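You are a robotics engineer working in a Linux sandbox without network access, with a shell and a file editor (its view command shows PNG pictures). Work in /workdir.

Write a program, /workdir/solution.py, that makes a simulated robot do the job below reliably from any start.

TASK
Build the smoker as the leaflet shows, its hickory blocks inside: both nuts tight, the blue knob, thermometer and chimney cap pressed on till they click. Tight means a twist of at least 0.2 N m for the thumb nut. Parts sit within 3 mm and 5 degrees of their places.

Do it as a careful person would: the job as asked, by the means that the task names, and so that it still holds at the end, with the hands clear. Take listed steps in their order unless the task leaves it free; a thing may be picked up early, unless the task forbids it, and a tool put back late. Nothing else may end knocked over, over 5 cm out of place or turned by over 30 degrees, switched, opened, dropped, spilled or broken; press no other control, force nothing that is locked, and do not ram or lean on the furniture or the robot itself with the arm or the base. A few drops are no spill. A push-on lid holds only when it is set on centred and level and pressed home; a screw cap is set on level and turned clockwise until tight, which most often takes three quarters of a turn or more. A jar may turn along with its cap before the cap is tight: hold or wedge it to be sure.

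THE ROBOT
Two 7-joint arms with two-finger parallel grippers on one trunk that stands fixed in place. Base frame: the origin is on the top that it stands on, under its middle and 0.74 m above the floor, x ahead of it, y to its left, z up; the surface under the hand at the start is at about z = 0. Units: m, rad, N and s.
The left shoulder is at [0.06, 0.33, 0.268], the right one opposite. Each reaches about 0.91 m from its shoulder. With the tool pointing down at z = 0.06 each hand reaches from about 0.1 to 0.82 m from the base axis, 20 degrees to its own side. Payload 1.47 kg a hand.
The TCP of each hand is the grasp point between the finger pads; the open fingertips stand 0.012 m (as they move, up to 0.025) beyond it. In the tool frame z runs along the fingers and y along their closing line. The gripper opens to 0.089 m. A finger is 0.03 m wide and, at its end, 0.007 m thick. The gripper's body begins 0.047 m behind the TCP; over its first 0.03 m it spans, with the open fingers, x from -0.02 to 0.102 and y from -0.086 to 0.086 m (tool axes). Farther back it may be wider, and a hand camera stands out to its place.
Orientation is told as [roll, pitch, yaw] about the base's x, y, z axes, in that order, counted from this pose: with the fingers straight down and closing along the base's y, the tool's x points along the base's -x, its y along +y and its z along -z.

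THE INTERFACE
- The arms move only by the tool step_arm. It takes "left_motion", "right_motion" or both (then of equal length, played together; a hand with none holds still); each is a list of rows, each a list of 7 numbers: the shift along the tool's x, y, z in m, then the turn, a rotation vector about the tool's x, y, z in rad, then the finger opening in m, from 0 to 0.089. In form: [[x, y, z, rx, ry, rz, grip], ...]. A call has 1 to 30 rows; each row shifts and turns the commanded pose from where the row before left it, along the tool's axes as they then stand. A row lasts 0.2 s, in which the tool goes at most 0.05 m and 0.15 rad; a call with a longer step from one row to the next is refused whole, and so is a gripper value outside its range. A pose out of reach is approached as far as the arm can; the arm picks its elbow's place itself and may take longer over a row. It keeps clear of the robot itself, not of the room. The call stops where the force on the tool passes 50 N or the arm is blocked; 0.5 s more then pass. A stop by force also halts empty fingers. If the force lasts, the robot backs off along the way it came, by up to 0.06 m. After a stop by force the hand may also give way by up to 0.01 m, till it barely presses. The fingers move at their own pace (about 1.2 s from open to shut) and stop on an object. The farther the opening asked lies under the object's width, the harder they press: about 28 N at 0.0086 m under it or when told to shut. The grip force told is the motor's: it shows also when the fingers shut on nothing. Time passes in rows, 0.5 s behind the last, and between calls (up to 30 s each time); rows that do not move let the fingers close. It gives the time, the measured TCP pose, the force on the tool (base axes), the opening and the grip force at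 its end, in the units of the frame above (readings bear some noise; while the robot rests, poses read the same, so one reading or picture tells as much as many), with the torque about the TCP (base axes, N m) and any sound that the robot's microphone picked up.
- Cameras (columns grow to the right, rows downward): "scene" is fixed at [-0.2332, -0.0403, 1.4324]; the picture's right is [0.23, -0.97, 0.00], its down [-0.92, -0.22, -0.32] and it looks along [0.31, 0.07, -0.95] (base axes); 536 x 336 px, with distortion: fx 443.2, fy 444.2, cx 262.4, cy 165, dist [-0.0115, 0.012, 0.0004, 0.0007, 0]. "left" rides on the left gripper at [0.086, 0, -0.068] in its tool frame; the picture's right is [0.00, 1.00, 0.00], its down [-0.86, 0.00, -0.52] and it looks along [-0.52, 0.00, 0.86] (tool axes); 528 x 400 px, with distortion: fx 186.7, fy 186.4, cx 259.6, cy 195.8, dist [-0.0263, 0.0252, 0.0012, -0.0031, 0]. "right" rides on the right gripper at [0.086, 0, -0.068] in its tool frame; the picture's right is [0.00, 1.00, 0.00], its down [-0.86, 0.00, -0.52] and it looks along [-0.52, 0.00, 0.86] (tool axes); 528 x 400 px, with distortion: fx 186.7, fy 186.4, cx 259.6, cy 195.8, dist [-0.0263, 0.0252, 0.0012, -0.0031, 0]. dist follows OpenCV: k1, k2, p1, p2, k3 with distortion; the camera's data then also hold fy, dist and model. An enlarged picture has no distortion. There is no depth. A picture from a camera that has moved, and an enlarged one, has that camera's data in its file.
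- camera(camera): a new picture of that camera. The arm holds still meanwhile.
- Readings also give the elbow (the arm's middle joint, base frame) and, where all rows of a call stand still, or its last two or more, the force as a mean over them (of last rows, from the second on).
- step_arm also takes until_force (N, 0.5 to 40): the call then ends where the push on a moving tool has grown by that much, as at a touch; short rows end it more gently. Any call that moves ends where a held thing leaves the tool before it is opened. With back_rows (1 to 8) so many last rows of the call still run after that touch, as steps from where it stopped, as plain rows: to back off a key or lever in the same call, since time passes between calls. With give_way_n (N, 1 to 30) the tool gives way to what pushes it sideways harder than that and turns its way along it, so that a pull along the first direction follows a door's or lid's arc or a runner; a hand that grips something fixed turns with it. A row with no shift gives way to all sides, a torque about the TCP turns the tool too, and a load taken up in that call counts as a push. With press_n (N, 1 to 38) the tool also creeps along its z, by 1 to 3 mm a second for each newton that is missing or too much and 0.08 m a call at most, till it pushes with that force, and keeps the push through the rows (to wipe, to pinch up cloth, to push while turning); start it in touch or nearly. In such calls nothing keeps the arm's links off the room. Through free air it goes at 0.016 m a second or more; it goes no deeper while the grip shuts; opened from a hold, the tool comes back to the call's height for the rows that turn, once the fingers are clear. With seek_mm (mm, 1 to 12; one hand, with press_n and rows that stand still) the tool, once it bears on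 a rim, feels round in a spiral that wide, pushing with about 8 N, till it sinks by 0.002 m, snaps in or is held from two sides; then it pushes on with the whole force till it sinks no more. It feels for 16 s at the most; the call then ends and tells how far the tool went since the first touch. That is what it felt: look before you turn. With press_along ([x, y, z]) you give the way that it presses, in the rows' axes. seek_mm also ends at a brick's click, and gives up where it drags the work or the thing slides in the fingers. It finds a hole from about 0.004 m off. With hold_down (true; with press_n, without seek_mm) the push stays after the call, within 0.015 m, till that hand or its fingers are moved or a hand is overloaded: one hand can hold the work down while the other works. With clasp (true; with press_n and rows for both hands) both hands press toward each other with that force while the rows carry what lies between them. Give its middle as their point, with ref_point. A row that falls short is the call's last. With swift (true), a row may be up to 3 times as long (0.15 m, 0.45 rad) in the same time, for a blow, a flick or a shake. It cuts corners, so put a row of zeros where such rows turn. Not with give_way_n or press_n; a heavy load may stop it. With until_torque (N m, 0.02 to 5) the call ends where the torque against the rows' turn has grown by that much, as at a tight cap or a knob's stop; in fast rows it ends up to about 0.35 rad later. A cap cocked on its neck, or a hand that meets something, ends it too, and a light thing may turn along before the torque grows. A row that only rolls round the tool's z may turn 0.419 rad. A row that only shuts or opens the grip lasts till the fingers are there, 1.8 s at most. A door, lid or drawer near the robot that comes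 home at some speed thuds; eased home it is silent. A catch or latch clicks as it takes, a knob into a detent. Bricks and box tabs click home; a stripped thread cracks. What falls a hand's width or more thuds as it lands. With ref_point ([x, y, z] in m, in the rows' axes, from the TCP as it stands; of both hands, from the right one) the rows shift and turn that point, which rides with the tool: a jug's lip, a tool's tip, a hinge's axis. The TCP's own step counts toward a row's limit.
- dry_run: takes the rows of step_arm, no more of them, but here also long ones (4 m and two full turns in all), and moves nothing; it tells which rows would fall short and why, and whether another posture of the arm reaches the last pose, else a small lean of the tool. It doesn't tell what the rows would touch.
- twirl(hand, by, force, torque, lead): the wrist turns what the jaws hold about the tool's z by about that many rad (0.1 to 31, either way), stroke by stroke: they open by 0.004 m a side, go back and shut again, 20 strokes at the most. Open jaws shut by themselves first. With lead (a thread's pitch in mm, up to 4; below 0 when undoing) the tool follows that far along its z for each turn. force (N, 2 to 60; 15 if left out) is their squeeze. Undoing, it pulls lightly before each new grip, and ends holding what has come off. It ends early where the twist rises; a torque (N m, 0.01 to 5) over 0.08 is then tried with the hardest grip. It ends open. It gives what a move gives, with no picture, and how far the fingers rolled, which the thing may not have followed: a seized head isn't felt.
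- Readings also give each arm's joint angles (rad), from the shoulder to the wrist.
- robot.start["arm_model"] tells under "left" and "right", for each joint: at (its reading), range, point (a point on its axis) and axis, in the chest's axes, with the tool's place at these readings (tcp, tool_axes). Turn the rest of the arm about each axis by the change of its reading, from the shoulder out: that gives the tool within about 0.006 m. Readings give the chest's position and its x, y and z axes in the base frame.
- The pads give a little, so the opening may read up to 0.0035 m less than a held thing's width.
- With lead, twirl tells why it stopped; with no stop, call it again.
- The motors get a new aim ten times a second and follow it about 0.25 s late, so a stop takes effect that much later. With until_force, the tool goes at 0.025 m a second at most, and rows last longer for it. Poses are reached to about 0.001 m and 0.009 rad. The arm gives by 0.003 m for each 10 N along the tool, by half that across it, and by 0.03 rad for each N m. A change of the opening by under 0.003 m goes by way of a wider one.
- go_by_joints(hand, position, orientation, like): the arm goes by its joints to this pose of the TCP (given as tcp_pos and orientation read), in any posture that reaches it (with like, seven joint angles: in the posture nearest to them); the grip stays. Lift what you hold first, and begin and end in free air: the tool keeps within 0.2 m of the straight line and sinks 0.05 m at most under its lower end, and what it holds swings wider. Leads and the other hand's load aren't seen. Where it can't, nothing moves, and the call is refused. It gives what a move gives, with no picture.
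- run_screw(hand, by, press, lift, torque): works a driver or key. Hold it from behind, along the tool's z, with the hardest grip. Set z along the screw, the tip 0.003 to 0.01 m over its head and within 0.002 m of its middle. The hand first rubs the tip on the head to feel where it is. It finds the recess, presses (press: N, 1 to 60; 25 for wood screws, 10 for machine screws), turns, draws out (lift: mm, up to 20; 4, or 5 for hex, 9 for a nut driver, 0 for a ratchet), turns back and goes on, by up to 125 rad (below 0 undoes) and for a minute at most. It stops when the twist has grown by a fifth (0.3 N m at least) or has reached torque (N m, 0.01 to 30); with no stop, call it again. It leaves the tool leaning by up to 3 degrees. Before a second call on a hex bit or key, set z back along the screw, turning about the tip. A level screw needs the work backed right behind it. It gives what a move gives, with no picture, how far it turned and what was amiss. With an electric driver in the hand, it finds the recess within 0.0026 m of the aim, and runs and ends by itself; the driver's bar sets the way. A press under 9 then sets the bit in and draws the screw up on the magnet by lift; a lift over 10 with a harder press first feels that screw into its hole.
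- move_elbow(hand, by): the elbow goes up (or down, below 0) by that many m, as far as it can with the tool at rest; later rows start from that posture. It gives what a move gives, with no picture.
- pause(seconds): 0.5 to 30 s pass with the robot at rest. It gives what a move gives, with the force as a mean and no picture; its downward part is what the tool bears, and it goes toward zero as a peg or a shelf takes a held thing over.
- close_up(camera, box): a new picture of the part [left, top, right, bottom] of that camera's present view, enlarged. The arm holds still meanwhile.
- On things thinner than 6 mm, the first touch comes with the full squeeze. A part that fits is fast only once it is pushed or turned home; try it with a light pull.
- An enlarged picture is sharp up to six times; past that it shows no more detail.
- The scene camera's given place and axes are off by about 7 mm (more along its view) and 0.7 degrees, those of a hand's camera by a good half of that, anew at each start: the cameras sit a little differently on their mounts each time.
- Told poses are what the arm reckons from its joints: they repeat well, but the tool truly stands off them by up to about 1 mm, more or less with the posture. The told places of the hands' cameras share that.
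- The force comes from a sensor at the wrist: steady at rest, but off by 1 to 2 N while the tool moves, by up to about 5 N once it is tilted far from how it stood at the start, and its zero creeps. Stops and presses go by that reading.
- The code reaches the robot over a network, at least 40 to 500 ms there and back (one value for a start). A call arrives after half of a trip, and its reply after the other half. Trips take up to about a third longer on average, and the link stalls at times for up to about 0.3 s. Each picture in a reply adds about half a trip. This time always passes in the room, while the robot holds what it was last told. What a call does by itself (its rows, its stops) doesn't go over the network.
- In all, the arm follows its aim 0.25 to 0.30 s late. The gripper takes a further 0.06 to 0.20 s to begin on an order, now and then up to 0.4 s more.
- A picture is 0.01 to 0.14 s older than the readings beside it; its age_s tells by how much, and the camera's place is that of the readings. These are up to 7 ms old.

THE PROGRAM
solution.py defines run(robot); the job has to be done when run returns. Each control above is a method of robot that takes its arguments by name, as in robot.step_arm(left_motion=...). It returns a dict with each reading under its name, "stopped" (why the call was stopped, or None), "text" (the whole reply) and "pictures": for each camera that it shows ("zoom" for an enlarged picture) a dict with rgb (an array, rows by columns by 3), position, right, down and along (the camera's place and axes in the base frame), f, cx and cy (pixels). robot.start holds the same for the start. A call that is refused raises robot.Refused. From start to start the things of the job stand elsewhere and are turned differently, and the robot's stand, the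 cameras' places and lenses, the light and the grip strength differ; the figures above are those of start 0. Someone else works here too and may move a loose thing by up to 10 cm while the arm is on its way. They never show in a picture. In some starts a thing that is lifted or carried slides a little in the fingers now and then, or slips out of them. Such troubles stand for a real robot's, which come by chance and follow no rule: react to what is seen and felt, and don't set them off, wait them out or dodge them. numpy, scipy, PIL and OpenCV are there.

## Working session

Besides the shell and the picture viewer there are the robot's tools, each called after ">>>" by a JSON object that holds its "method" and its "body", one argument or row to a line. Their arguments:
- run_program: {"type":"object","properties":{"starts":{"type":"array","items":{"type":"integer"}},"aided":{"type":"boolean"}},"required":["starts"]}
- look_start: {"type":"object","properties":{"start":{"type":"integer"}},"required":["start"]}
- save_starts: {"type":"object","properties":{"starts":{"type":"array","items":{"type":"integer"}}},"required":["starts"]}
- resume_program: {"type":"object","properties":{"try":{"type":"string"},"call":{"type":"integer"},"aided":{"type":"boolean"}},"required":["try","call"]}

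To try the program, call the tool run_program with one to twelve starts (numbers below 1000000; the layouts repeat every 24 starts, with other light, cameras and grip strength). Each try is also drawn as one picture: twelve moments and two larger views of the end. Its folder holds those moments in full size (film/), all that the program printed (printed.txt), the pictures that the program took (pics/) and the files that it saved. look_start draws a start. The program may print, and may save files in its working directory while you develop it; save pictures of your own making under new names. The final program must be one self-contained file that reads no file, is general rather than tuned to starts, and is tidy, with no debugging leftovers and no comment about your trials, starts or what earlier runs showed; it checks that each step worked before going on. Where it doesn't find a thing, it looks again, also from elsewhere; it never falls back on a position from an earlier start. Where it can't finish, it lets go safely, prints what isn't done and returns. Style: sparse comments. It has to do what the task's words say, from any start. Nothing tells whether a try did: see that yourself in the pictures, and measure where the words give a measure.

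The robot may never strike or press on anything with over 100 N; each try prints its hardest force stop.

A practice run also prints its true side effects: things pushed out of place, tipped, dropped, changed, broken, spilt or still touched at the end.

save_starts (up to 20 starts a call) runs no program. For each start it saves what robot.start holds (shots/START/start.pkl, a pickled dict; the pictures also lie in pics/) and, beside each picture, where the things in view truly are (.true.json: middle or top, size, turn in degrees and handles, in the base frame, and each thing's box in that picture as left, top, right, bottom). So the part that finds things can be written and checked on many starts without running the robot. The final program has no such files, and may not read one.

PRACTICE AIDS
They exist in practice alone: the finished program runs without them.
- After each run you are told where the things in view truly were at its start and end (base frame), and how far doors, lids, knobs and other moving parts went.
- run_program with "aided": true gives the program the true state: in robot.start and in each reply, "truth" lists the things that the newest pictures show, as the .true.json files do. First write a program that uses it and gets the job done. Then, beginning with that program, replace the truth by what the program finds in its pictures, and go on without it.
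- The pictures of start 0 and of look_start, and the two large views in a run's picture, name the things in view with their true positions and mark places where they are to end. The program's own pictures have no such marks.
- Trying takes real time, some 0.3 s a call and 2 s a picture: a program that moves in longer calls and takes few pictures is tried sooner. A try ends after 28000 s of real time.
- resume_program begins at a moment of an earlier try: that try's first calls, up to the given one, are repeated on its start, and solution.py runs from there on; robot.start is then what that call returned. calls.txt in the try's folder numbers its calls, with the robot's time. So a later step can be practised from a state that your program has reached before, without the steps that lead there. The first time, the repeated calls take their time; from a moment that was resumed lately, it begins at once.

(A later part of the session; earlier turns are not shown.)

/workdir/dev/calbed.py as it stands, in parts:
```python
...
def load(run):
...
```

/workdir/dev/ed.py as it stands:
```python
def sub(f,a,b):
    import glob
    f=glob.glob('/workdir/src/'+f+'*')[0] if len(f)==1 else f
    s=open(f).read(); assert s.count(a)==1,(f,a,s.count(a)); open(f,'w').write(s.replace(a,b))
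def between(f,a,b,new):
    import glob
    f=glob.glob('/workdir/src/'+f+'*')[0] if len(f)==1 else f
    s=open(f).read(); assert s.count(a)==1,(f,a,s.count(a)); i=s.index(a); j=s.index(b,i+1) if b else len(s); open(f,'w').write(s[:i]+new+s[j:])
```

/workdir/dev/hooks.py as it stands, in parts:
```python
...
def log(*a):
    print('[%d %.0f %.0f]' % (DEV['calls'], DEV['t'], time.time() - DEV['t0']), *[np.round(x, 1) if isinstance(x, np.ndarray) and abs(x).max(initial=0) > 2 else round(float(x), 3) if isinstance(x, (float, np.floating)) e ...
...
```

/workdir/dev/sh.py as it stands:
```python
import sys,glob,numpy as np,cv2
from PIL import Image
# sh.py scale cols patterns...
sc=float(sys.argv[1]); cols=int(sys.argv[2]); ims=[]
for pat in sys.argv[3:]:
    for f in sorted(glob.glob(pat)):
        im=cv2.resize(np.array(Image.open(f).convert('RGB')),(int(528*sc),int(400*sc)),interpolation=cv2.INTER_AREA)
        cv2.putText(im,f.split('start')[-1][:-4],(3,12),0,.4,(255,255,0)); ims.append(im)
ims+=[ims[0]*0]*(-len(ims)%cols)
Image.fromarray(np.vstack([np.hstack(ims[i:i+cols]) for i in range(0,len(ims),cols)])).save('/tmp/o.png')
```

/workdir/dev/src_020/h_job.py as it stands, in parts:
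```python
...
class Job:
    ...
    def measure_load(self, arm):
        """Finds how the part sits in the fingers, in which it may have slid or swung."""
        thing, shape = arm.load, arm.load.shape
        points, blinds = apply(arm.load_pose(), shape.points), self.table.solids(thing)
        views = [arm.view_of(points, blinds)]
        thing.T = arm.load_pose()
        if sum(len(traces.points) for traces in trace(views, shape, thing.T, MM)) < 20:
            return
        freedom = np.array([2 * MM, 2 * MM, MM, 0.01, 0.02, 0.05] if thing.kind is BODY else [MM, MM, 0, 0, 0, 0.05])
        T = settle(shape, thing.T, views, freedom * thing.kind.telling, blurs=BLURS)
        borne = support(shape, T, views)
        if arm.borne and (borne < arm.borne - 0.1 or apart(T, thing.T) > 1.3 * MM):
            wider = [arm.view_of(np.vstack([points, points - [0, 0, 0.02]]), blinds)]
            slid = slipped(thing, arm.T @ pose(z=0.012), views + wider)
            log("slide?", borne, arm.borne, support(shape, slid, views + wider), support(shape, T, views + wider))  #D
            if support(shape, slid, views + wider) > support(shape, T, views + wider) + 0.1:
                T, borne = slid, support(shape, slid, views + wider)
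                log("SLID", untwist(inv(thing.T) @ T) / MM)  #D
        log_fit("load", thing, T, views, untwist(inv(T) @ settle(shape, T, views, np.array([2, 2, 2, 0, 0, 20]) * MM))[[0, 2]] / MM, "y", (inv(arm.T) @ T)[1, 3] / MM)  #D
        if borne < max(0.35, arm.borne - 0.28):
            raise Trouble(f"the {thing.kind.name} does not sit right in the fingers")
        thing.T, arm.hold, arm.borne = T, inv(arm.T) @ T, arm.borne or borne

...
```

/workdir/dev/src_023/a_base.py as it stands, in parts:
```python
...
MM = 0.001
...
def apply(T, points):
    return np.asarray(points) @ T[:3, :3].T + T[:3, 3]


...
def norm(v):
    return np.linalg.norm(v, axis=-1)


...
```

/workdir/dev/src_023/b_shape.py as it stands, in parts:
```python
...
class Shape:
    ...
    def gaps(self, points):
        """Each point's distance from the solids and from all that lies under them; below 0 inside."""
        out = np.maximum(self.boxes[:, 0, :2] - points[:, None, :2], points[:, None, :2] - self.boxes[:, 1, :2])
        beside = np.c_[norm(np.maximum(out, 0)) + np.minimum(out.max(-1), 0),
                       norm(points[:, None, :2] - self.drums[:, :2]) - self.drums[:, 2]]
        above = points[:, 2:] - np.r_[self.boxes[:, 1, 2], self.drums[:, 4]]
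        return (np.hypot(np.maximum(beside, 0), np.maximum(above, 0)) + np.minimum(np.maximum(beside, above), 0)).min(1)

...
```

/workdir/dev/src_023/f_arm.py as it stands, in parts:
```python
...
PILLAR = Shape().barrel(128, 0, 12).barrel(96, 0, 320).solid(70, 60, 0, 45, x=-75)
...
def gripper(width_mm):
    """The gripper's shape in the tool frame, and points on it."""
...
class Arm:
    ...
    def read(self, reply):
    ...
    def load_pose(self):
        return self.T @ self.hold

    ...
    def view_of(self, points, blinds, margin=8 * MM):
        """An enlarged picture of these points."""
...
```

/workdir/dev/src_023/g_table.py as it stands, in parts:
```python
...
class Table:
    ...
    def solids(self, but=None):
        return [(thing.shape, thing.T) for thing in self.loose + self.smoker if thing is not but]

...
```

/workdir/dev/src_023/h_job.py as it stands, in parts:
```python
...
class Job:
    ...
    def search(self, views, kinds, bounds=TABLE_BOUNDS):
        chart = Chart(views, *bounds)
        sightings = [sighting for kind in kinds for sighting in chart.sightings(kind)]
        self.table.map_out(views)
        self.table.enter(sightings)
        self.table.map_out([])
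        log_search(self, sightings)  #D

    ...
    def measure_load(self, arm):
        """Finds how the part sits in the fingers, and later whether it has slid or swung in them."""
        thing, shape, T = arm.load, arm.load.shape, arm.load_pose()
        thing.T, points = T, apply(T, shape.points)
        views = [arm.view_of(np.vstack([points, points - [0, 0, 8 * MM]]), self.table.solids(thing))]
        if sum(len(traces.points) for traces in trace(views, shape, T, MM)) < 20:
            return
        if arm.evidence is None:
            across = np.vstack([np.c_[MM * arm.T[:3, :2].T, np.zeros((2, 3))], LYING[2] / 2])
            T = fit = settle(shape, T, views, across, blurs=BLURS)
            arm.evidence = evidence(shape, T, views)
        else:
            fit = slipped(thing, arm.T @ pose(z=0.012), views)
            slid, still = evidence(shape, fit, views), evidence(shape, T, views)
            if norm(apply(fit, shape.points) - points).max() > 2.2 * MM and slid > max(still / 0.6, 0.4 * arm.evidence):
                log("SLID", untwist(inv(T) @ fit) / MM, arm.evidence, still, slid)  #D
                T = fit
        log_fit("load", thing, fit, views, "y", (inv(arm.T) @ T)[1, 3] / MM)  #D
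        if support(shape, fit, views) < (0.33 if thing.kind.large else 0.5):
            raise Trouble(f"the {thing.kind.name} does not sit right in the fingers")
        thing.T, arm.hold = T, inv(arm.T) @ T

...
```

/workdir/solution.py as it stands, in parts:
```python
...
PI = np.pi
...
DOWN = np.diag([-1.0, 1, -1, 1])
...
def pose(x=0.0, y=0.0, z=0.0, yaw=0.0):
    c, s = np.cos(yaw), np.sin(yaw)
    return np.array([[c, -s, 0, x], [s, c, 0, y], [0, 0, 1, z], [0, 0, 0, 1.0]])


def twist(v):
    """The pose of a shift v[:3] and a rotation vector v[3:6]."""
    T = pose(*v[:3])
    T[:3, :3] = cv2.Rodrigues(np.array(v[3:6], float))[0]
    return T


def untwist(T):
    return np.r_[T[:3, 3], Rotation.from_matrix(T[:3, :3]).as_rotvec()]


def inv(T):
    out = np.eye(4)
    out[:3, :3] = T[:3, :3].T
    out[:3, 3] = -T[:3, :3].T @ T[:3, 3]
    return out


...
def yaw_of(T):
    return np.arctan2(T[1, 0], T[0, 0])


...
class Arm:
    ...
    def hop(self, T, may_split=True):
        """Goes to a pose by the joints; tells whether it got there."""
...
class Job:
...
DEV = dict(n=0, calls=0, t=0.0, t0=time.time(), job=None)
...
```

```bash
cd /workdir && cat dev/lg; cat > dev/lc <<'E'
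#!/usr/bin/env python3
import sys,re
r,a,b=sys.argv[1],int(sys.argv[2]),int(sys.argv[3]); w=int(sys.argv[4]) if len(sys.argv)>4 else 240
print('==',r)
for l in open('/workdir/runs/%s/log.txt'%r):
    m=re.match(r'\[(\d+) ',l)
    if m and a<=int(m[1])<=b: print(re.sub(' +',' ',l.rstrip())[:w])
E
chmod +x dev/lc; dev/lc 023_start89 84 110; dev/lc 023_start93 305 330; dev/lc 023_start90 155 172;  dev/lc 023_start89 360 392; dev/lc 023_start89 416 480; dev/lc 023_start95 325 383
```

```text
#!/bin/bash
# lg run from to [width]
sed -n "/STEP $2\$/,/STEP $3\$/p" /workdir/runs/$1/log.txt | cut -d']' -f2- | sed 's/  */ /g; s/stopped in row [0-9]* (\(left\|right\) hand)//' | sed "s/'head pan[^']*',* *//" | cut -c1-${4:-150} | grep -v 'make way'
== 023_start89
[86 210 394] fit011_measure_wood_pan [-0.02 -0.47 0. 0. 0. -1.64] sup 0.839 col 0.014
[86 210 394] STEP 2
[86 210 394] PLAN block [0.305, 0.14] left lean 0 w 0.044 direct 0.087 2.706
[86 210 394] make way right 0.072 0.27 [ 0.46 -0.33 0.32]
[90 218 403] fit012_measure_block [ 0.5 0.2 0. 0. 0. -11.8] sup 0.744 col 0.01
[93 225 410] gripped 0.0 [-0.1 0.1 0.3]
[93 225 410] TROUBLE the fingers missed the block [] [304.7 141.5 40.2]
[102 238 432] search lid 1.32 grate 1.57 grate 1.38 cap 1.73 nut 1.61 nut 1.60 block 1.31 block 1.24 | rest block 0.77 | missing []
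[102 238 432] PLAN block [0.21, 0.11] right lean 0 w 0.024 direct 0.169 3.014
[102 238 432] make way left 0.148 0.27 [0.46 0.33 0.32]
[106 249 444] fit014_measure_block [ 0.7 -0.6 0. 0. 0. -15.9] sup 0.731 col 0.053
[109 256 451] gripped 24.1 [ 0. 0.3 -0.1]
[110 256 453] fit015_load_block [ 0.2 0.5 -0. 0. 0. -2.7] sup 0.619 y -0.236
== 023_start93
[306 526 903] fit075_measure_spacer [-0.21 -0.47 0. 0. 0. 0. ] sup 0.881 col 1.417
[306 526 903] STEP 12
[306 526 904] PLAN spacer [0.538, 0.428] left lean 0 w 0.018 direct 0.242 2.184
[310 534 913] fit076_measure_spacer [-1.07 0.92 0. 0. 0. 0. ] sup 0.846 col 0.774
[313 540 921] gripped 0.0 [0.3 0.1 0. ]
[313 540 921] TROUBLE the fingers missed the spacer [] [537.3 428.9 29.4]
[322 551 940] search cap 1.69 spacer 1.48 | rest | missing []
[322 551 942] PLAN spacer [0.531, 0.497] left lean -10 w 0.018 direct 0.169 2.23
[326 560 953] fit078_measure_spacer [-0.68 0.82 0. 0. 0. 0. ] sup 0.85 col 0.736
[329 566 961] gripped 16.8 [0.4 0.1 0.1]
[330 566 962] fit079_load_spacer [-0.19 0.02 -0.03 0. 0. 0. ] sup 0.853 y 0.176
== 023_start90
[155 264 442] fit016_measure_wood_pan [ 0.14 -1.8 0. 0. 0. 1.38] sup 0.828 col 0.005
[155 264 442] STEP 2
[155 264 443] PLAN block [0.152, 0.302] left lean -30 w 0.044 direct 1.195 3.514
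[158 268 448] fit017_measure_block [ 0.3 -0.5 0. 0. 0. -8.4] sup 0.739 col 0.077
[161 274 454] gripped 43.9 [-1.4 0.4 1. ]
[162 274 455] fit018_load_block [ 0.3 0.5 0.2 0. 0. -2.6] sup 0.797 y 0.436
[163 275 457] TROUBLE the left arm was stopped: it fell short [] [161.7 300.9 80.1]
[171 284 470] not reached left [0.1 0.3 0.28] it fell short
== 023_start89
[360 743 1230] fit086_measure_spacer [0.58 0.39 0. 0. 0. 0. ] sup 0.837 col 0.845
[360 743 1230] STEP 13
[360 743 1230] PLAN bar [0.258, -0.295] left lean 0 w 0.022 direct 1.72 0.063
[360 743 1230] make way right 0.197 0.225 [ 0.34 -0.54 0.32]
[365 751 1240] fit087_measure_bar [ 0.82 0.61 0. 0. 0. -1.27] sup 0.71 col 0.016
[368 758 1248] gripped 22.0 [-0.1 0.4 0.4]
[369 758 1249] fit088_load_bar [ 0.26 -0.04 -0. 0. 0. 1.6 ] sup 0.633 y -0.092
[373 765 1262] SLID [-2.7 0. 2.3 -0. 14.7 0.1] 39.759 18.026 40.007
[373 765 1262] fit089_load_bar [-2.7 0. 2.3 -0. 14.7 0.1] sup 0.652 y -0.59
[374 765 1264] fit090_smoker_lid [0.69 0.02 0. 0. 0. 0.79] sup 0.781 0.849 [ 239.9 -18.2 -1519.8]
[376 772 1274] touch 5 [-0.2 -0.5 15.5 1.3 -0.2 2. ] [ 0.2 -0.1 1.3] ['stopped in row 17 (left hand): F']
[377 772 1276] SLID [-1.9 0. 2.5 -0.1 42.1 0.2] 39.759 5.236 26.693
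[377 772 1276] fit091_load_bar [-1.9 0. 2.5 -0.1 42.1 0.2] sup 0.528 y -1.139
[378 792 1345] seek [ -4.7 -1. 3.9 -9.3 44.7 -31.1] [3.3 1. 7.2] ['the left tool went since the first touch: [0.0002, -0.0029, -0.0018]']
[379 794 1349] touch 5 [ 0. 0.5 4. 3.3 -0.1 15.2] [0.7 0.7 1.8] ['stopped in row 3 (left hand): F']
[380 794 1351] SLID [ 0. -0. 4.9 0.2 -77.2 -0.7] 39.759 -1.283 23.996
[380 794 1351] fit092_load_bar [ 0. -0. 4.9 0.2 -77.2 -0.7] sup 0.556 y -1.503
[381 812 1410] seek [ -0. -1. 7.5 4.3 -77. 40.3] [-1.3 4.1 9.4] ['the left tool went since the first touch: [0.0014, 0.0001, -0.0015]']
[382 813 1415] touch 5 [-0. 0. 7.5 0.8 2. -7. ] [-0.2 0.9 1.4] ['stopped in row 3 (left hand): F']
[383 813 1417] SLID [-0.8 -0. 1.7 -0.1 38.5 0.4] 39.759 11.834 22.066
[383 813 1417] fit093_load_bar [-0.8 -0. 1.7 -0.1 38.5 0.4] sup 0.527 y -1.537
[386 818 1425] fit094_load_bar [-0.9 -0. 1. -0. 10.2 0.1] sup 0.52 y -1.797
[387 818 1427] fit095_smoker_lid [ 1. 0.1 0. 0. 0. -5.1] sup 0.792 0.848 [ 240.1 -19.2 -1524.9]
[389 824 1433] touch 5 [-0.7 -0.7 34.8 -0.6 7.9 -3.2] [-0.1 0.6 1. ] ['stopped in row 9 (left hand): F']
[390 824 1435] SLID [ -1.1 -0. 3.6 0.1 -28.1 -0.4] 39.759 2.611 21.074
[390 824 1435] fit096_load_bar [ -1.1 -0. 3.6 0.1 -28.1 -0.4] sup 0.498 y -2.038
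[390 824 1435] TROUBLE the bar does not sit right in the fingers ['stopped in row 9 (left hand): F'] [238.8 -17. 193.2]
[391 826 1439] make way right 0.208 0.204 [ 0.27 -0.61 0.32]
== 023_start89
[420 881 1509] fit099_measure_bar [ 0.56 0.03 0. 0. 0. -0.51] sup 0.76 col 0.014
[423 888 1517] gripped 22.0 [ 0.3 1.1 -0.1]
[424 888 1518] fit100_load_bar [ 0.2 0.8 0. 0. -0. -7.7] sup 0.751 y -0.092
[428 895 1530] fit101_load_bar [ 0.8 0. -0.2 0. -6.4 -0. ] sup 0.611 y -0.521
[429 895 1532] fit102_smoker_lid [ 0.64 0.35 0. 0. 0. -0.73] sup 0.578 0.596 [ 240.5 -19.8 -1525.6]
[431 902 1540] touch 5 [-0. 0.4 25.8 2.2 3.4 0.3] [-1.1 1.1 0.2] ['stopped in row 13 (right hand): F']
[432 902 1542] SLID [-3.3 0. 7. 0. -1.8 -0. ] 52.021 -8.871 21.793
[432 902 1543] fit103_load_bar [-3.3 0. 7. 0. -1.8 -0. ] sup 0.499 y -0.99
[432 902 1543] TROUBLE the bar does not sit right in the fingers ['stopped in row 13 (right hand): F'] [241.6 -16.4 198.2]
[445 924 1574] search thermometer 1.43 | rest | missing ['bar']
[445 924 1575] fallen 1.35 (259 -295 6) 0
[456 945 1598] CLOSE close105_bar [ 258.8 -295.2 6.8] tilt 0.138 sup 0.816 hue 0.004 3 [(0, 281), (0, 281)]
[456 945 1599] PLAN bar [0.259, -0.295] left lean 0 w 0.022 direct 1.706 2.292
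[456 945 1599] make way right 0.005 0.225 [ 0.34 -0.54 0.32]
[462 957 1611] fit106_measure_bar [ 1. 0.48 0. 0. 0. -1.75] sup 0.692 col 0.017
[465 964 1618] gripped 22.0 [-0.2 0.2 0.3]
[466 964 1619] fit107_load_bar [ 0.42 0.21 0. -0. -0. -0.09] sup 0.709 y -0.102
[470 971 1630] fit108_load_bar [-0.2 -0. -0.4 0. -7.2 -0. ] sup 0.738 y 0.032
[471 971 1632] fit109_smoker_lid [-0.16 -0.31 0. 0. 0. -0.39] sup 0.774 0.821 [ 240.1 -19.7 -1526. ]
[473 979 1642] touch 5 [ 0.5 0.6 1. 2. 0.3 -3.4] [-0.2 0. 0.6] ['stopped in row 23 (left hand): F']
[476 983 1648] fit110_measure_bar [-0.7 -0.7 0. 0. 0. 3.9] sup 0.665 col 0.019
[476 983 1648] STEP 14
[476 983 1649] PLAN nut [0.119, 0.12] right lean 0 w 0.026 direct 0.977 1.28
[476 983 1649] make way left 0.011 0.246 [0.41 0.33 0.32]
== 023_start95
[327 589 1040] gripped 17.7 [-0.6 0.4 0.4]
[328 589 1042] fit078_load_spacer [ 0.12 -0.41 -0. 0. 0. 0. ] sup 0.867 y -0.297
[332 594 1052] fit079_load_spacer [-0.04 -0. -1.08 -0. -1.83 -0. ] sup 0.767 y 0.011
[333 594 1054] fit080_smoker_lid [0.58 0.3 0. 0. 0. 0.91] sup 0.707 0.732 [ 262.6 173.4 -1572.2]
[335 602 1071] touch 5 [ 0.7 0.3 17.6 0.9 -2.1 0.7] [-0.8 0.4 -0.6] ['stopped in row 23 (left hand): F']
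[336 602 1073] SLID [ 2.5 -0. -4.7 0. -13.9 0. ] 28.737 3.449 14.381
[336 602 1073] fit081_load_spacer [ 2.5 -0. -4.7 0. -13.9 0. ] sup 0.748 y -0.178
[341 607 1086] fit082_load_spacer [ -1.8 0. 2.9 -0. -30.9 0. ] sup 0.806 y -0.299
[342 607 1089] fit083_smoker_lid [ 0.24 0.09 0. 0. 0. -0.68] sup 0.715 0.742 [ 262.7 173.2 -1572.9]
[344 613 1098] touch 5 [-0.6 -0.1 42.7 3.1 -2.7 0.9] [-0.6 0.4 0.5] ['stopped in row 14 (left hand): F']
[345 613 1100] fit084_load_spacer [ -1.4 0. 2.8 0. -50.6 -0. ] sup 0.78 y -0.333
[346 623 1134] seek [ 4.9 -0.1 -3.4 -0.9 3.3 1.4] [-0.7 0.5 0.8] ['the left tool went since the first touch: [-0.0044, 0.0047, -0.0459]', 'stopped in row 5 (left hand): it sank and bears again, or is held from two sides; the commanded pose 
[347 624 1136] touch 5 [-0.6 -0.1 -3.5 -1. 2. 0. ] [-0.4 0.2 2.3] []
[350 627 1142] fit085_measure_spacer [-3.6 0.1 0. 0. 0. 0. ] sup 0.855 col 0.0
[350 627 1142] TROUBLE the spacer may not lie right [] [261.2 138.7 219.9]
[351 629 1144] make way left 0.004 0.267 [0.44 0.45 0.32]
[362 649 1172] CLOSE close086_spacer [261.8 139.2 132.4] tilt 0.878 sup 0.708 hue 0.006 3 [(1, 55), (1, 55), (2, 17), (1, 55), (3, 4), (7, 8), (2, 9), (16, 0)]
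[362 649 1172] STEP 13
[362 649 1173] PLAN bar [0.079, -0.166] right lean 20 w 0.022 direct 2.009 0.073
[368 664 1193] fit087_measure_bar [ 0.7 -0.5 0. 0. 0. 2.3] sup 0.712 col 0.006
[371 670 1201] gripped 22.1 [-0.2 -0.4 0.8]
[372 670 1203] fit088_load_bar [ 0.3 1.3 -0.1 -0. -0. 6.4] sup 0.719 y 0.527
[377 680 1222] fit089_load_bar [-0.6 0. 0.7 0. 2.8 -0. ] sup 0.577 y 1.027
[378 680 1224] fit090_smoker_lid [-0.9 -0.9 0. 0. 0. 5.6] sup 0.686 0.686 [ 261.9 174.1 -1567.3]
[380 686 1232] touch 5 [-0.6 -0. 25.1 -4.3 0.3 -3.1] [ 0.2 -0.2 -0.3] ['stopped in row 13 (right hand): F']
[381 686 1234] fit091_load_bar [ -0.1 0. -0.9 -0.5 -52.6 -0. ] sup 0.421 y 1.445
[381 686 1234] TROUBLE the bar does not sit right in the fingers ['stopped in row 13 (right hand): F'] [260.5 167.3 199.3]
```

```bash
cd /workdir && python3 dev/sh.py 1 3 'runs/023_start89/fit088*.jpg' 'runs/023_start89/fit089*.jpg' 'runs/023_start89/fit091*.jpg' 'runs/023_start89/fit100*.jpg' 'runs/023_start89/fit101*.jpg' 'runs/023_start89/fit103*.jpg' 'runs/023_start95/fit088*.jpg' 'runs/023_start95/fit089*.jpg' 'runs/023_start95/fit091*.jpg'
```

```text
(no output)
```

View /tmp/o.png

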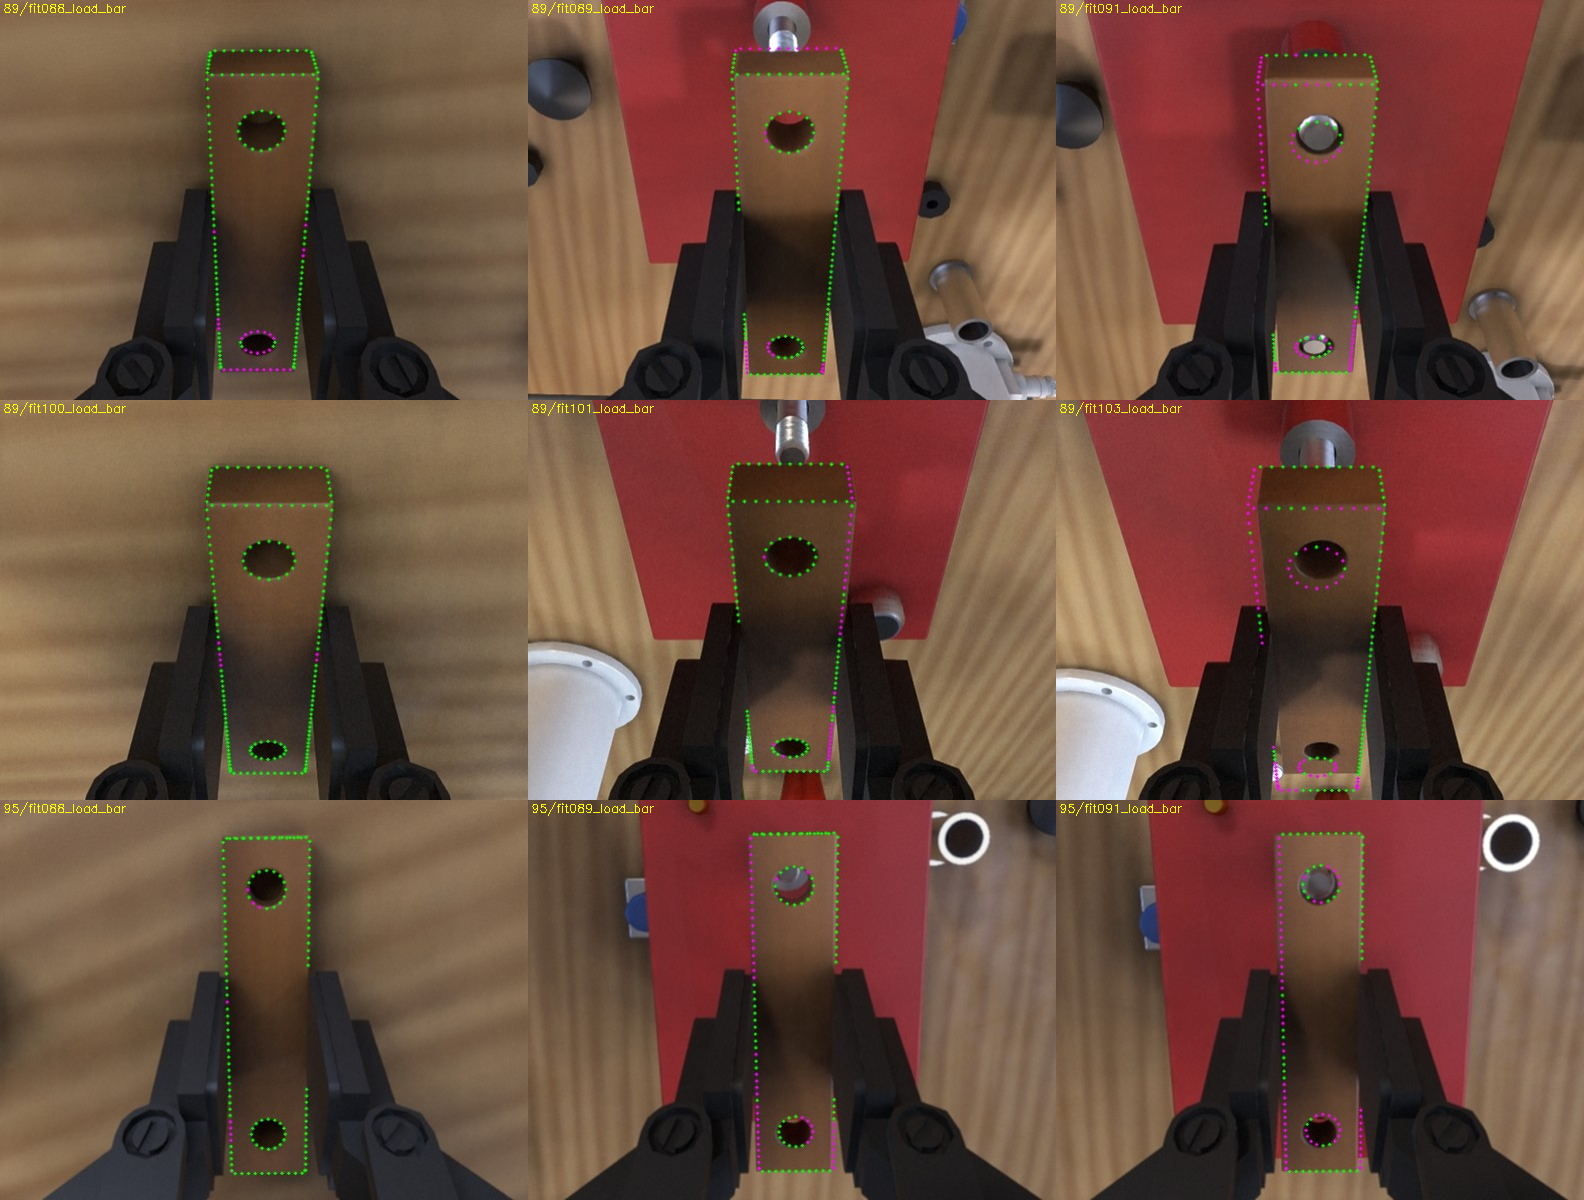

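```bash
cd /workdir && python3 - <<'E'
exec(open('dev/ed.py').read())
sub('h','''        thing, shape, T = arm.load, arm.load.shape, arm.load_pose()
        thing.T, points = T, apply(T, shape.points)
        views = [arm.view_of(np.vstack([points, points - [0, 0, 8 * MM]]), self.table.solids(thing))]
''','''        thing, shape = arm.load, arm.load.shape
        points = apply(arm.load_pose(), shape.points)
        views = [arm.view_of(np.vstack([points, points - [0, 0, 8 * MM]]), self.table.solids(thing))]
        thing.T = T = arm.load_pose()
''')
sub('h','''            if norm(apply(fit, shape.points) - points).max() > 2.2 * MM and slid > max(still / 0.6, 0.4 * arm.evidence):
''','''            moved = norm(apply(fit, shape.points) - apply(T, shape.points)).max()
            if moved > 2.2 * MM and slid > max(still / 0.6, 0.4 * arm.evidence):
''')
E
ls dev; grep -rl dry_run dev runs/00*/ 2>/dev/null | head; python3 - <<'E'
import pickle
d=pickle.load(open('/workdir/runs/023_start78/first.pkl','rb'))
import numpy as np
np.set_printoptions(suppress=True,precision=3)
for k,v in d['arm_model']['left'].items(): print(k,np.array(v))
E
```

```text
__pycache__
build.sh
cal.pkl
cal0.pkl
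cal0_cam.pkl
cal0_tool.pkl
calbed.py
ed.py
env.py
findbed.py
geo.py
hooks.py
lc
lg
lib0.py
lib1.py
loadbed.py
off.py
opt.txt
opt_drop1.txt
probe.py
refit.py
sh.py
sheet.py
smokerbed.py
src_017
src_018
src_019
src_020
src_022
src_023
sum.py
tomo.py
undef.py
at [-0.568 -0.261  0.179  2.232  0.05   1.166  2.727]
range [[-3.054  3.054]
 [-2.025  2.059]
 [-3.054  3.054]
 [-0.052  3.159]
 [-3.054  3.054]
 [-1.658  3.107]
 [-3.054  3.054]]
point [[ 0.06   0.33   0.   ]
 [ 0.06   0.33   0.   ]
 [-0.004  0.289  0.283]
 [ 0.043  0.308  0.296]
 [ 0.361  0.444  0.233]
 [ 0.361  0.444  0.233]
 [ 0.431  0.474  0.136]]
axis [[ 0.     0.    -1.   ]
 [-0.538  0.843  0.   ]
 [ 0.217  0.139 -0.966]
 [-0.384  0.922  0.046]
 [-0.842 -0.37   0.393]
 [-0.403  0.915  0.   ]
 [-0.    -0.     1.   ]]
slides [False False False False False False False]
tcp [ 0.431  0.474 -0.014]
tool_axes [[-1.     0.001 -0.   ]
 [ 0.001  1.     0.   ]
 [ 0.     0.    -1.   ]]
```

```bash
cd /workdir && cat dev/build.sh && cat > dev/probe2.py <<'E'

def run(robot):
    import time
    job = Job(robot); DEV['job']=job
    right, left = job.arms
    right.hop(pose(0.4,-0.4,0.32,PI)@DOWN)
    arm = left
    def dry(poses, op=0.03):
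        rows=[]; T=arm.aim
        for P in poses:
            rows.append([*map(float,untwist(inv(T)@P)), op]); T=P
        t=time.time()
        r=robot.dry_run(left_motion=rows)
        print('%.1fs'%(time.time()-t), [k for k in r if not k.startswith(('left','right','chest'))], r['text'][:900])
    for yaw in (0, PI/2, PI):
        for lean in (0, 0.5):
            R = twist([0,0,0,0,lean,0])@pose(yaw=yaw+0.2)@DOWN
            arm.hop(pose(0.3,0.33,0.2)@R)
            print('---', yaw, lean)
            dry([pose(0.3,0.33,0.04)@R]+[pose(x,0.33,0.04)@R for x in np.arange(0.24,0.1,-0.02)])
            dry([pose(0.15,0.33,0.04)@R])
E
dev/build.sh; cat dev/probe2.py >> solution.py
```

```text
#!/bin/bash
# build.sh [final]
cd /workdir
if [ "$1" = final ]; then cat src/*.py | grep -v '#D$' > solution.py; else cat src/*.py dev/hooks.py > solution.py; fi
python3 -c "import ast;ast.parse(open('solution.py').read())" && wc -l solution.py
1812 solution.py
```

>>> {"method": "run_program", "body": {
  "starts": [78],
  "aided": true
}}

```text
start 78: the program ran to its end; ended at 21 s after 19 calls; force stops 0; side effects: none; picture: runs/024_start78/film.png
truly, at the start (base frame, m): smoker firebox middle [0.294, 0.317, 0.024], turned -88.0 degrees; wood pan middle [0.434, 0.234, 0.009], turned -87.0 degrees; hickory block middle [0.218, 0.188, 0.014], turned -98.0 degrees; hickory block middle [0.144, 0.278, 0.014], turned 168.0 degrees; hickory block middle [0.536, 0.06, 0.014], turned 28.0 degrees; hickory block middle [0.133, 0.132, 0.014], turned 11.0 degrees; smoker body middle [0.429, 0.024, 0.035], turned -91.0 degrees; drip pan middle [0.513, 0.225, 0.015], turned -90.0 degrees; half grate middle [0.418, 0.67, 0.012], turned -92.0 degrees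; half grate middle [0.394, 0.529, 0.012], turned 138.0 degrees; smoker lid middle [0.128, 0.611, 0.033], turned -170.0 degrees; handle spacer middle [0.434, 0.342, 0.01], turned -134.0 degrees; handle spacer middle [0.499, 0.605, 0.01], turned 82.0 degrees; wooden handle bar middle [0.241, 0.068, 0.006], turned -103.0 degrees; thumb nut middle [0.092, 0.218, 0.008], turned 142.0 degrees; thumb nut middle [0.523, 0.399, 0.008], turned 144.0 degrees
truly, at the end (base frame, m): smoker firebox middle [0.294, 0.317, 0.024], turned -88.0 degrees; wood pan middle [0.434, 0.234, 0.009], turned -87.0 degrees; hickory block middle [0.218, 0.188, 0.014], turned -98.0 degrees; hickory block middle [0.144, 0.278, 0.014], turned 168.0 degrees; hickory block middle [0.536, 0.06, 0.014], turned 28.0 degrees; hickory block middle [0.133, 0.132, 0.014], turned 11.0 degrees; smoker body middle [0.429, 0.024, 0.035], turned -91.0 degrees; drip pan middle [0.513, 0.225, 0.015], turned -90.0 degrees; half grate middle [0.418, 0.67, 0.012], turned -92.0 degrees; half grate middle [0.394, 0.529, 0.012], turned 138.0 degrees; smoker lid middle [0.128, 0.611, 0.033], turned -170.0 degrees; handle spacer middle [0.434, 0.342, 0.01], turned -134.0 degrees; handle spacer middle [0.499, 0.605, 0.01], turned 82.0 degrees; wooden handle bar middle [0.241, 0.068, 0.006], turned -103.0 degrees; thumb nut middle [0.092, 0.218, 0.008], turned 142.0 degrees; thumb nut middle [0.523, 0.399, 0.008], turned 144.0 degrees
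et the robot's body; short by 0.123 m and 0.0 rad; no clear posture reaches the last pose from here)
--- 0 0.5
0.7s ['stopped', 'text', 'truth', 'pictures'] left hand would fall short: row 5, 6, 7, 8 (row 5: the arm would meet the robot's body; short by 0.006 m and 0.0 rad; no clear posture reaches the last pose from here)
0.4s ['stopped', 'text', 'truth', 'pictures'] left hand would fall short: row 1 (row 1: the arm would meet the robot's body; short by 0.048 m and 0.0 rad; no clear posture reaches the last pose from here; it does with the tool turned by [0.262, 0.436, -0.14] rad about the base axes)
--- 1.5707963267948966 0
0.5s ['stopped', 'text', 'truth', 'pictures'] left hand would fall short: row 3, 4, 5, 6, 7, 8 (row 3: joint 2, 4 at its end (1 is at the shoulder); short by 0.012 m and 0.0 rad; no clear posture reaches the last pose from here)
0.4s ['stopped', 'text', 'truth', 'pictures'] left hand would fall short: row 1 (row 1: the arm would meet the robot's body; short by 0.107 m and 0.0 rad; no clear posture reaches the last pose from here)
--- 1.5707963267948966 0.5
1.4s ['stopped', 'text', 'truth', 'pictures'] left hand would fall short: row 5, 6, 7, 8 (row 5: the arm would meet the robot's body; short by 0.018 m and 0.0 rad; no clear posture reaches the last pose from here)
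0.5s ['stopped', 'text', 'truth', 'pictures'] left hand would fall short: row 1 (row 1: the arm would meet the robot's body; short by 0.056 m and 0.0 rad; no clear posture reaches the last pose from here)
--- 3.141592653589793 0
0.6s ['stopped', 'text', 'truth', 'pictures'] left hand would fall short: row 3, 4, 5, 6, 7, 8 (row 3: joint 2, 4 at its end (1 is at the shoulder); short by 0.012 m and 0.0 rad; no clear posture reaches the last pose from here)
0.5s ['stopped', 'text', 'truth', 'pictures'] left hand would fall short: row 1 (row 1: joint 2, 4 at its end (1 is at the shoulder); short by 0.078 m and 0.0 rad; no clear posture reaches the last pose from here)
--- 3.141592653589793 0.5
0.7s ['stopped', 'text', 'truth', 'pictures'] left hand would fall short: row 7, 8 (row 7: the arm would meet the robot's body; short by 0.018 m and 0.0 rad; no clear posture reaches the last pose from here)
0.5s ['stopped', 'text', 'truth', 'pictures'] left hand would fall short: row 1 (row 1: the arm would meet the robot's body; short by 0.011 m and 0.0 rad; no clear posture reaches the last pose from here; it does with the tool turned by [0.454, 0.105, -0.244] rad about the base axes)
```

```bash
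cd /workdir && cat > dev/probe2.py <<'E'

def run(robot):
    import time
    job = Job(robot); DEV['job']=job
    right, left = job.arms
    rng=np.random.default_rng(0); out=[]
    def dry(tag, arm, poses, op):
        rows=[]; T=arm.aim
        for P in poses:
            rows.append([*map(float,untwist(inv(T)@P)), op]); T=P
        try: r=robot.dry_run(**{arm.side+'_motion':rows})
        except robot.Refused as e: print(e); return
        out.append(dict(tag=tag, side=arm.side, poses=poses, op=op, text=r['text'], q=[a.q for a in job.arms]))
    right.hop(pose(0.4,-0.4,0.32,PI)@DOWN)
    left.hop(pose(0.33,0.33,0.2,PI)@DOWN)
    for k in range(260):
        R = pose(yaw=rng.uniform(-0.8,0.8))@twist([0,0,0,0,rng.uniform(0.3,1.0),0])@pose(yaw=PI+rng.uniform(-2.9,2.9))@DOWN
        z=rng.uniform(0.01,0.12)
        dry('own', left, [pose(x,0.33,z)@R for x in np.r_[0.3,np.linspace(0.24,0.1,29)]], float(rng.choice([0.02,0.05,0.089])))
    for k in range(120):
        R = pose(yaw=rng.uniform(-PI,PI))@twist([0,0,0,0,rng.uniform(0.0,0.6),0]); R=R@pose(yaw=-yaw_of(R)+PI-1.5+rng.uniform(-2.6,2.6))@DOWN
        z=rng.uniform(0.01,0.25); b=rng.uniform(0.2,1.3)
        dry('mast', left, [pose(0.3,0.15,0.2,PI-0.7)@DOWN]+[pose(-0.075+r*np.cos(b),r*np.sin(b)*0.5,z)@R for r in np.r_[0.3,np.linspace(0.26,0.07,28)]], 0.03)
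    left.hop(pose(0.06,0.33,0.32,1.2)@pose(0.4,yaw=PI)@DOWN)
    right.hop(pose(0.3,0.0,0.2,PI+1)@DOWN)
    for k in range(200):
        R = pose(yaw=rng.uniform(-PI,PI))@twist([0,0,0,0,rng.uniform(0.0,0.7),0]); R=R@pose(yaw=-yaw_of(R)+PI+1.3+rng.uniform(-2.8,2.8))@DOWN
        z=rng.uniform(0.01,0.2); x=rng.uniform(0.04,0.3)
        dry('other', right, [pose(0.2,0,z)@R]+[pose(x,y,z)@R for y in np.linspace(0.1,0.38,29)], 0.03)
    pickle.dump(out, open('probe.pkl','wb'))
E
dev/build.sh; cat dev/probe2.py >> solution.py
```

```text
1812 solution.py
```

>>> {"method": "run_program", "body": {
  "starts": [78],
  "aided": true
}}

```text
start 78: the program ran to its end; ended at 52 s after 584 calls; force stops 0; side effects: none; picture: runs/025_start78/film.png
truly, at the start (base frame, m): smoker firebox middle [0.294, 0.317, 0.024], turned -88.0 degrees; wood pan middle [0.434, 0.234, 0.009], turned -87.0 degrees; hickory block middle [0.218, 0.188, 0.014], turned -98.0 degrees; hickory block middle [0.144, 0.278, 0.014], turned 168.0 degrees; hickory block middle [0.536, 0.06, 0.014], turned 28.0 degrees; hickory block middle [0.133, 0.132, 0.014], turned 11.0 degrees; smoker body middle [0.429, 0.024, 0.035], turned -91.0 degrees; drip pan middle [0.513, 0.225, 0.015], turned -90.0 degrees; half grate middle [0.418, 0.67, 0.012], turned -92.0 degrees; half grate middle [0.394, 0.529, 0.012], turned 138.0 degrees; smoker lid middle [0.128, 0.611, 0.033], turned -170.0 degrees; handle spacer middle [0.434, 0.342, 0.01], turned -134.0 degrees; handle spacer middle [0.499, 0.605, 0.01], turned 82.0 degrees; wooden handle bar middle [0.241, 0.068, 0.006], turned -103.0 degrees; thumb nut middle [0.092, 0.218, 0.008], turned 142.0 degrees; thumb nut middle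 [0.523, 0.399, 0.008], turned 144.0 degrees
truly, at the end (base frame, m): smoker firebox middle [0.294, 0.317, 0.024], turned -88.0 degrees; wood pan middle [0.434, 0.234, 0.009], turned -87.0 degrees; hickory block middle [0.218, 0.188, 0.014], turned -98.0 degrees; hickory block middle [0.144, 0.278, 0.014], turned 168.0 degrees; hickory block middle [0.536, 0.06, 0.014], turned 28.0 degrees; hickory block middle [0.133, 0.132, 0.014], turned 11.0 degrees; smoker body middle [0.429, 0.024, 0.035], turned -91.0 degrees; drip pan middle [0.513, 0.225, 0.015], turned -90.0 degrees; half grate middle [0.418, 0.67, 0.012], turned -92.0 degrees; half grate middle [0.394, 0.529, 0.012], turned 138.0 degrees; smoker lid middle [0.128, 0.611, 0.033], turned -170.0 degrees; handle spacer middle [0.434, 0.342, 0.01], turned -134.0 degrees; handle spacer middle [0.499, 0.605, 0.01], turned 82.0 degrees; wooden handle bar middle [0.241, 0.068, 0.006], turned -103.0 degrees; thumb nut middle [0.092, 0.218, 0.008], turned 142.0 degrees; thumb nut middle [0.523, 0.399, 0.008], turned 144.0 degrees
```

```bash
cd /workdir && cat dev/env.py | head -30; cat > dev/pan.py <<'E'
exec(open('/workdir/dev/env.py').read())
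import pickle,re,collections
D=pickle.load(open('/workdir/runs/025_start78/probe.pkl','rb'))
for d in D:
    m=re.search(r'\(row (\d+): (.*?); short by ([\d.]+) m and ([\d.]+)',d['text'])
    d['row'],d['why'],d['short']=(int(m[1]),m[2],float(m[3])) if m else (None,d['text'][:60],0)
if __name__=='__main__':
    for k,v in collections.Counter((d['tag'],d['why'],min(d['row'] or 9,3)) for d in D).most_common(): print(k,v)
    for d in D[:60]:
        if d['row'] and d['row']>2 and 'body' in d['why']:
            T=d['poses'][d['row']-1]
            P=apply(T,gripper(round(d['op']/MM))[1]); g=PILLAR.gaps(P-[0.06,0.33,0]); k=g.argmin()
            print(d['row'],d['short'],d['op'],'r %.0f z %.0f'%((T[0,3]-0.06)/MM,T[2,3]/MM),'gap %.0f'%(g[k]/MM),(gripper(round(d['op']/MM))[1][k]/MM).round(),(P[k,2]/MM).round())
E
python3 dev/pan.py
```

```text
import glob,sys,pickle,time
from PIL import Image
for _f in sorted(glob.glob('/workdir/src/*.py'))+['/workdir/dev/hooks.py']: exec(compile(open(_f).read(),_f,'exec'))
_g=open('/workdir/dev/geo.py').read()
exec(_g[_g.index('def joint'):])
def unpack(d):
    bl=[]
    for b,dr,T in d['blinds']:
        s=Shape(); s.boxes,s.drums=b,dr; bl.append((s,T))
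    return View(dict(rgb=d['rgb'],f=d['f'][0],fy=d['f'][1],cx=d['centre'][0]+.5,cy=d['centre'][1]+.5),d['T'],bl,d['wood'])
KINDS={k.name:k for k in KIT}
def tile(rows,f='/tmp/o.png'):
    rows=[np.hstack(r) for r in rows if len(r)]; w=max(r.shape[1] for r in rows)
    Image.fromarray(np.vstack([np.pad(r,((0,0),(0,w-r.shape[1]),(0,0))) for r in rows])).save(f)
('own', "the arm would meet the robot's body", 3) 260
('other', 'the arm would meet the other arm', 3) 127
('mast', "the arm would meet the robot's body", 3) 108
('other', 'the arm is stretched', 3) 23
('other', "the arm would meet the robot's body", 3) 23
('other', "the arm would meet the robot's body", 2) 10
('other', 'every row is in reach', 3) 7
('other', 'the arm would meet the other arm', 2) 7
('mast', 'joint 2, 4 at its end (1 is at the shoulder)', 2) 5
('mast', "the arm would meet the robot's body", 2) 4
('mast', 'every row is in reach', 3) 2
('other', 'joint 1, 2 at its end (1 is at the shoulder)', 3) 2
('mast', 'joint 4, 7 at its end (1 is at the shoulder)', 2) 1
('other', 'joint 1 at its end (1 is at the shoulder)', 3) 1
16 0.004 0.02 r 110 z 12 gap 14 [16. 18. 26.] -1.0
13 0.008 0.089 r 125 z 70 gap 26 [ 15. -98. -48.] 166.0
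15 0.006 0.05 r 115 z 104 gap 24 [16. 32. 23.] 107.0
15 0.006 0.02 r 115 z 70 gap 34 [102. -16. -62.] 153.0
15 0.003 0.02 r 115 z 24 gap 8 [110.  16. -62.] 135.0
21 0.007 0.089 r 85 z 120 gap 16 [-16.  44.  12.] 138.0
14 0.005 0.089 r 120 z 86 gap 20 [  8. -58.   4.] 111.0
16 0.006 0.05 r 110 z 44 gap 23 [-8. 32. 23.] 30.0
16 0.003 0.089 r 110 z 49 gap 33 [ 16. -52.  12.] 77.0
12 0.003 0.05 r 130 z 53 gap 40 [-16.  32.  23.] 59.0
11 0.005 0.05 r 135 z 19 gap 28 [-15. -78. -37.] 80.0
17 0.004 0.089 r 105 z 16 gap 16 [110. -16. -62.] 106.0
19 0.008 0.089 r 95 z 98 gap 15 [-16.  44.  12.] 98.0
15 0.006 0.02 r 115 z 20 gap 21 [16. 18. 26.] 10.0
12 0.006 0.089 r 130 z 32 gap 30 [-15. -98. -48.] 118.0
18 0.005 0.089 r 100 z 112 gap 22 [-16. -44.  12.] 116.0
21 0.006 0.089 r 85 z 57 gap 27 [-16.  44.  12.] 63.0
14 0.004 0.05 r 120 z 93 gap 31 [-16. -32.  23.] 87.0
12 0.003 0.02 r 130 z 56 gap 50 [  0. -18.  26.] 46.0
16 0.006 0.089 r 110 z 90 gap 19 [16. 52. 12.] 125.0
15 0.005 0.02 r 115 z 105 gap 35 [16. 18. 26.] 108.0
11 0.006 0.089 r 135 z 108 gap 2 [110.  16. -62.] 202.0
15 0.006 0.02 r 115 z 98 gap 34 [-15.  63. -34.] 163.0
17 0.004 0.089 r 105 z 112 gap 18 [-16.  52.  12.] 123.0
23 0.004 0.089 r 75 z 13 gap -6 [-16.  44.  12.] -6.0
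16 0.004 0.089 r 110 z 112 gap 19 [-16.  52.  12.] 113.0
20 0.007 0.02 r 90 z 48 gap 8 [110.  16. -62.] 163.0
16 0.007 0.05 r 110 z 37 gap 28 [-16.  32.  23.] 41.0
11 0.006 0.089 r 135 z 42 gap 15 [ 15.  98. -48.] 124.0
18 0.007 0.05 r 100 z 42 gap 20 [-16. -32.  23.] 47.0
19 0.006 0.05 r 95 z 115 gap 13 [-16. -32.  23.] 126.0
13 0.005 0.05 r 125 z 26 gap 28 [ 16. -32.  23.] 32.0
21 0.004 0.089 r 85 z 100 gap 22 [16. 44. 12.] 121.0
17 0.003 0.05 r 105 z 19 gap 18 [-16.  25.  23.] 5.0
14 0.007 0.089 r 120 z 114 gap 7 [-15. -98. -48.] 202.0
18 0.005 0.02 r 100 z 57 gap 19 [-58.  17. -82.] 153.0
14 0.003 0.089 r 120 z 44 gap 33 [  0. -52.  12.] 81.0
15 0.008 0.02 r 115 z 48 gap 32 [  8. -18.  26.] 27.0
14 0.003 0.02 r 120 z 107 gap 27 [-15.  63. -34.] 165.0
22 0.006 0.089 r 80 z 92 gap 17 [ 16. -44.  12.] 119.0
12 0.006 0.02 r 130 z 84 gap 38 [  0.  63. -34.] 139.0
12 0.007 0.089 r 130 z 72 gap 25 [ 15. -98. -48.] 155.0
18 0.003 0.02 r 100 z 68 gap 24 [-16. -18.  26.] 52.0
14 0.006 0.02 r 120 z 95 gap 40 [ 15.  63. -34.] 142.0
19 0.004 0.05 r 95 z 31 gap 11 [-16. -25.  23.] 4.0
23 0.006 0.089 r 75 z 116 gap 21 [-16.  44.  12.] 99.0
15 0.008 0.089 r 115 z 29 gap 28 [-16. -52.  12.] 53.0
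19 0.003 0.05 r 95 z 53 gap 6 [110.  16. -62.] 162.0
18 0.005 0.089 r 100 z 94 gap -2 [110. -16. -62.] 198.0
10 0.004 0.089 r 140 z 106 gap 4 [110.  16. -62.] 197.0
15 0.007 0.05 r 115 z 84 gap 25 [ 15.  78. -37.] 161.0
19 0.004 0.02 r 95 z 97 gap 15 [-16. -18.  26.] 86.0
17 0.006 0.089 r 105 z 99 gap 20 [16. 52. 12.] 125.0
11 0.006 0.05 r 135 z 98 gap 2 [110.  16. -62.] 193.0
19 0.006 0.05 r 95 z 82 gap 13 [-16. -32.  23.] 91.0
13 0.008 0.089 r 125 z 46 gap 29 [-8. 52. 12.] 68.0
14 0.007 0.02 r 120 z 56 gap 39 [-16. -18.  26.] 50.0
15 0.005 0.089 r 115 z 98 gap 21 [-16. -52.  12.] 125.0
13 0.004 0.089 r 125 z 50 gap 32 [16. 52. 12.] 82.0
19 0.007 0.05 r 95 z 10 gap 0 [-16.  32.  23.] -0.0
```

```bash
cd /workdir && cat > dev/pan2.py <<'E'
__name__='x'
exec(open('/workdir/dev/pan.py').read())
own=[d for d in D if d['tag']=='own']
Ts=np.array([pose(d['short']-0.06,-0.33)@d['poses'][d['row']-1] for d in own]); ops=np.array([d['op'] for d in own])
def pts(p):
    P=p.reshape(-1,4); P=np.vstack([P,P*[1,-1,1,1]])
    W=np.einsum('nij,kj->nki',Ts[:,:3,:3],P[:,:3])+Ts[:,None,:3,3]
    return W,P[:,3]
zs=np.linspace(0,0.3,11)
def res(v):
    W,r=pts(v[:-11]); prof=v[-11:]
    g=norm(W[...,:2])-r-np.interp(W[...,2],zs,prof)
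    return np.r_[g.min(1),0.3*prof]
rng=np.random.default_rng(0)
for K in (2,3,4,6):
    best=None
    for t in range(12):
        base=np.array([[0,0.04,0,0.075],[0.09,0,-0.08,0.07],[0,0.05,-0.05,0.09],[0,0,-0.12,0.1],[0.0,0.03,-0.02,0.08],[-0.03,0,-0.1,0.08]])[:K]
        s=least_squares(res,np.r_[(base+rng.normal(0,0.008,base.shape)).ravel(),np.zeros(11)],loss='soft_l1',f_scale=0.002)
        if best is None or s.cost<best.cost: best=s
    e=res(best.x)[:-11]/MM
    print(K,np.percentile(e,[0,5,25,75,95,100]).round(1)); print((best.x[:-11].reshape(-1,4)/MM).round(1),(best.x[-11:]/MM).round(1), [e[ops==o].mean().round(1) for o in (0.02,0.05,0.089)])
E
python3 dev/pan2.py
```

```text
2 [-6.9 -3.7 -1.7  1.8  3.8 31.3]
[[ -0.4  44.4  -3.3  92. ]
 [ 87.3  -0.1 -93.4  97.8]] [-14.1   8.9  12.4  10.1  -1.7   2.    0.1  -6.7  -6.3   0.    0. ] [np.float64(0.2), np.float64(0.3), np.float64(-0.1)]
3 [-7.  -3.6 -1.1  1.1  2.7 34.5]
[[ -9.1  49.4   3.1  81.5]
 [104.5 -12.7 -67.7  67. ]
 [ 10.8  50.8   5.9  78. ]] [-16.4   9.9  12.5  10.8  -2.1   2.6  -2.7  -4.   -9.4   0.    0. ] [np.float64(0.2), np.float64(0.0), np.float64(0.1)]
4 [-7.1 -3.5 -1.1  1.2  3.  34.3]
[[  -9.7   49.6    3.1   81.2]
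 [ 104.1   12.   -67.9   67.8]
 [   9.2   50.     4.1   80.3]
 [  12.8   -8.8 -117.1  103.6]] [-16.6   9.6  12.3  10.7  -2.1   2.3  -2.6  -4.5  -8.2   0.    0. ] [np.float64(0.2), np.float64(0.1), np.float64(0.1)]
6 [-9.4 -3.8 -1.7  1.7  3.7 34.3]
[[  -0.3   44.6   -2.1   92.5]
 [  93.5    3.5  -86.7   88.1]
 [  -4.9   57.6  -51.6   92.6]
 [  -1.5   -5.3 -122.1   93.8]
 [ -22.3   15.8  -30.7   79.8]
 [ -15.5    0.8  -92.9   87.3]] [-13.6   8.   10.9   8.7  -3.4   1.7   1.1  -5.8  -5.8   0.    0. ] [np.float64(0.3), np.float64(0.1), np.float64(-0.2)]
```

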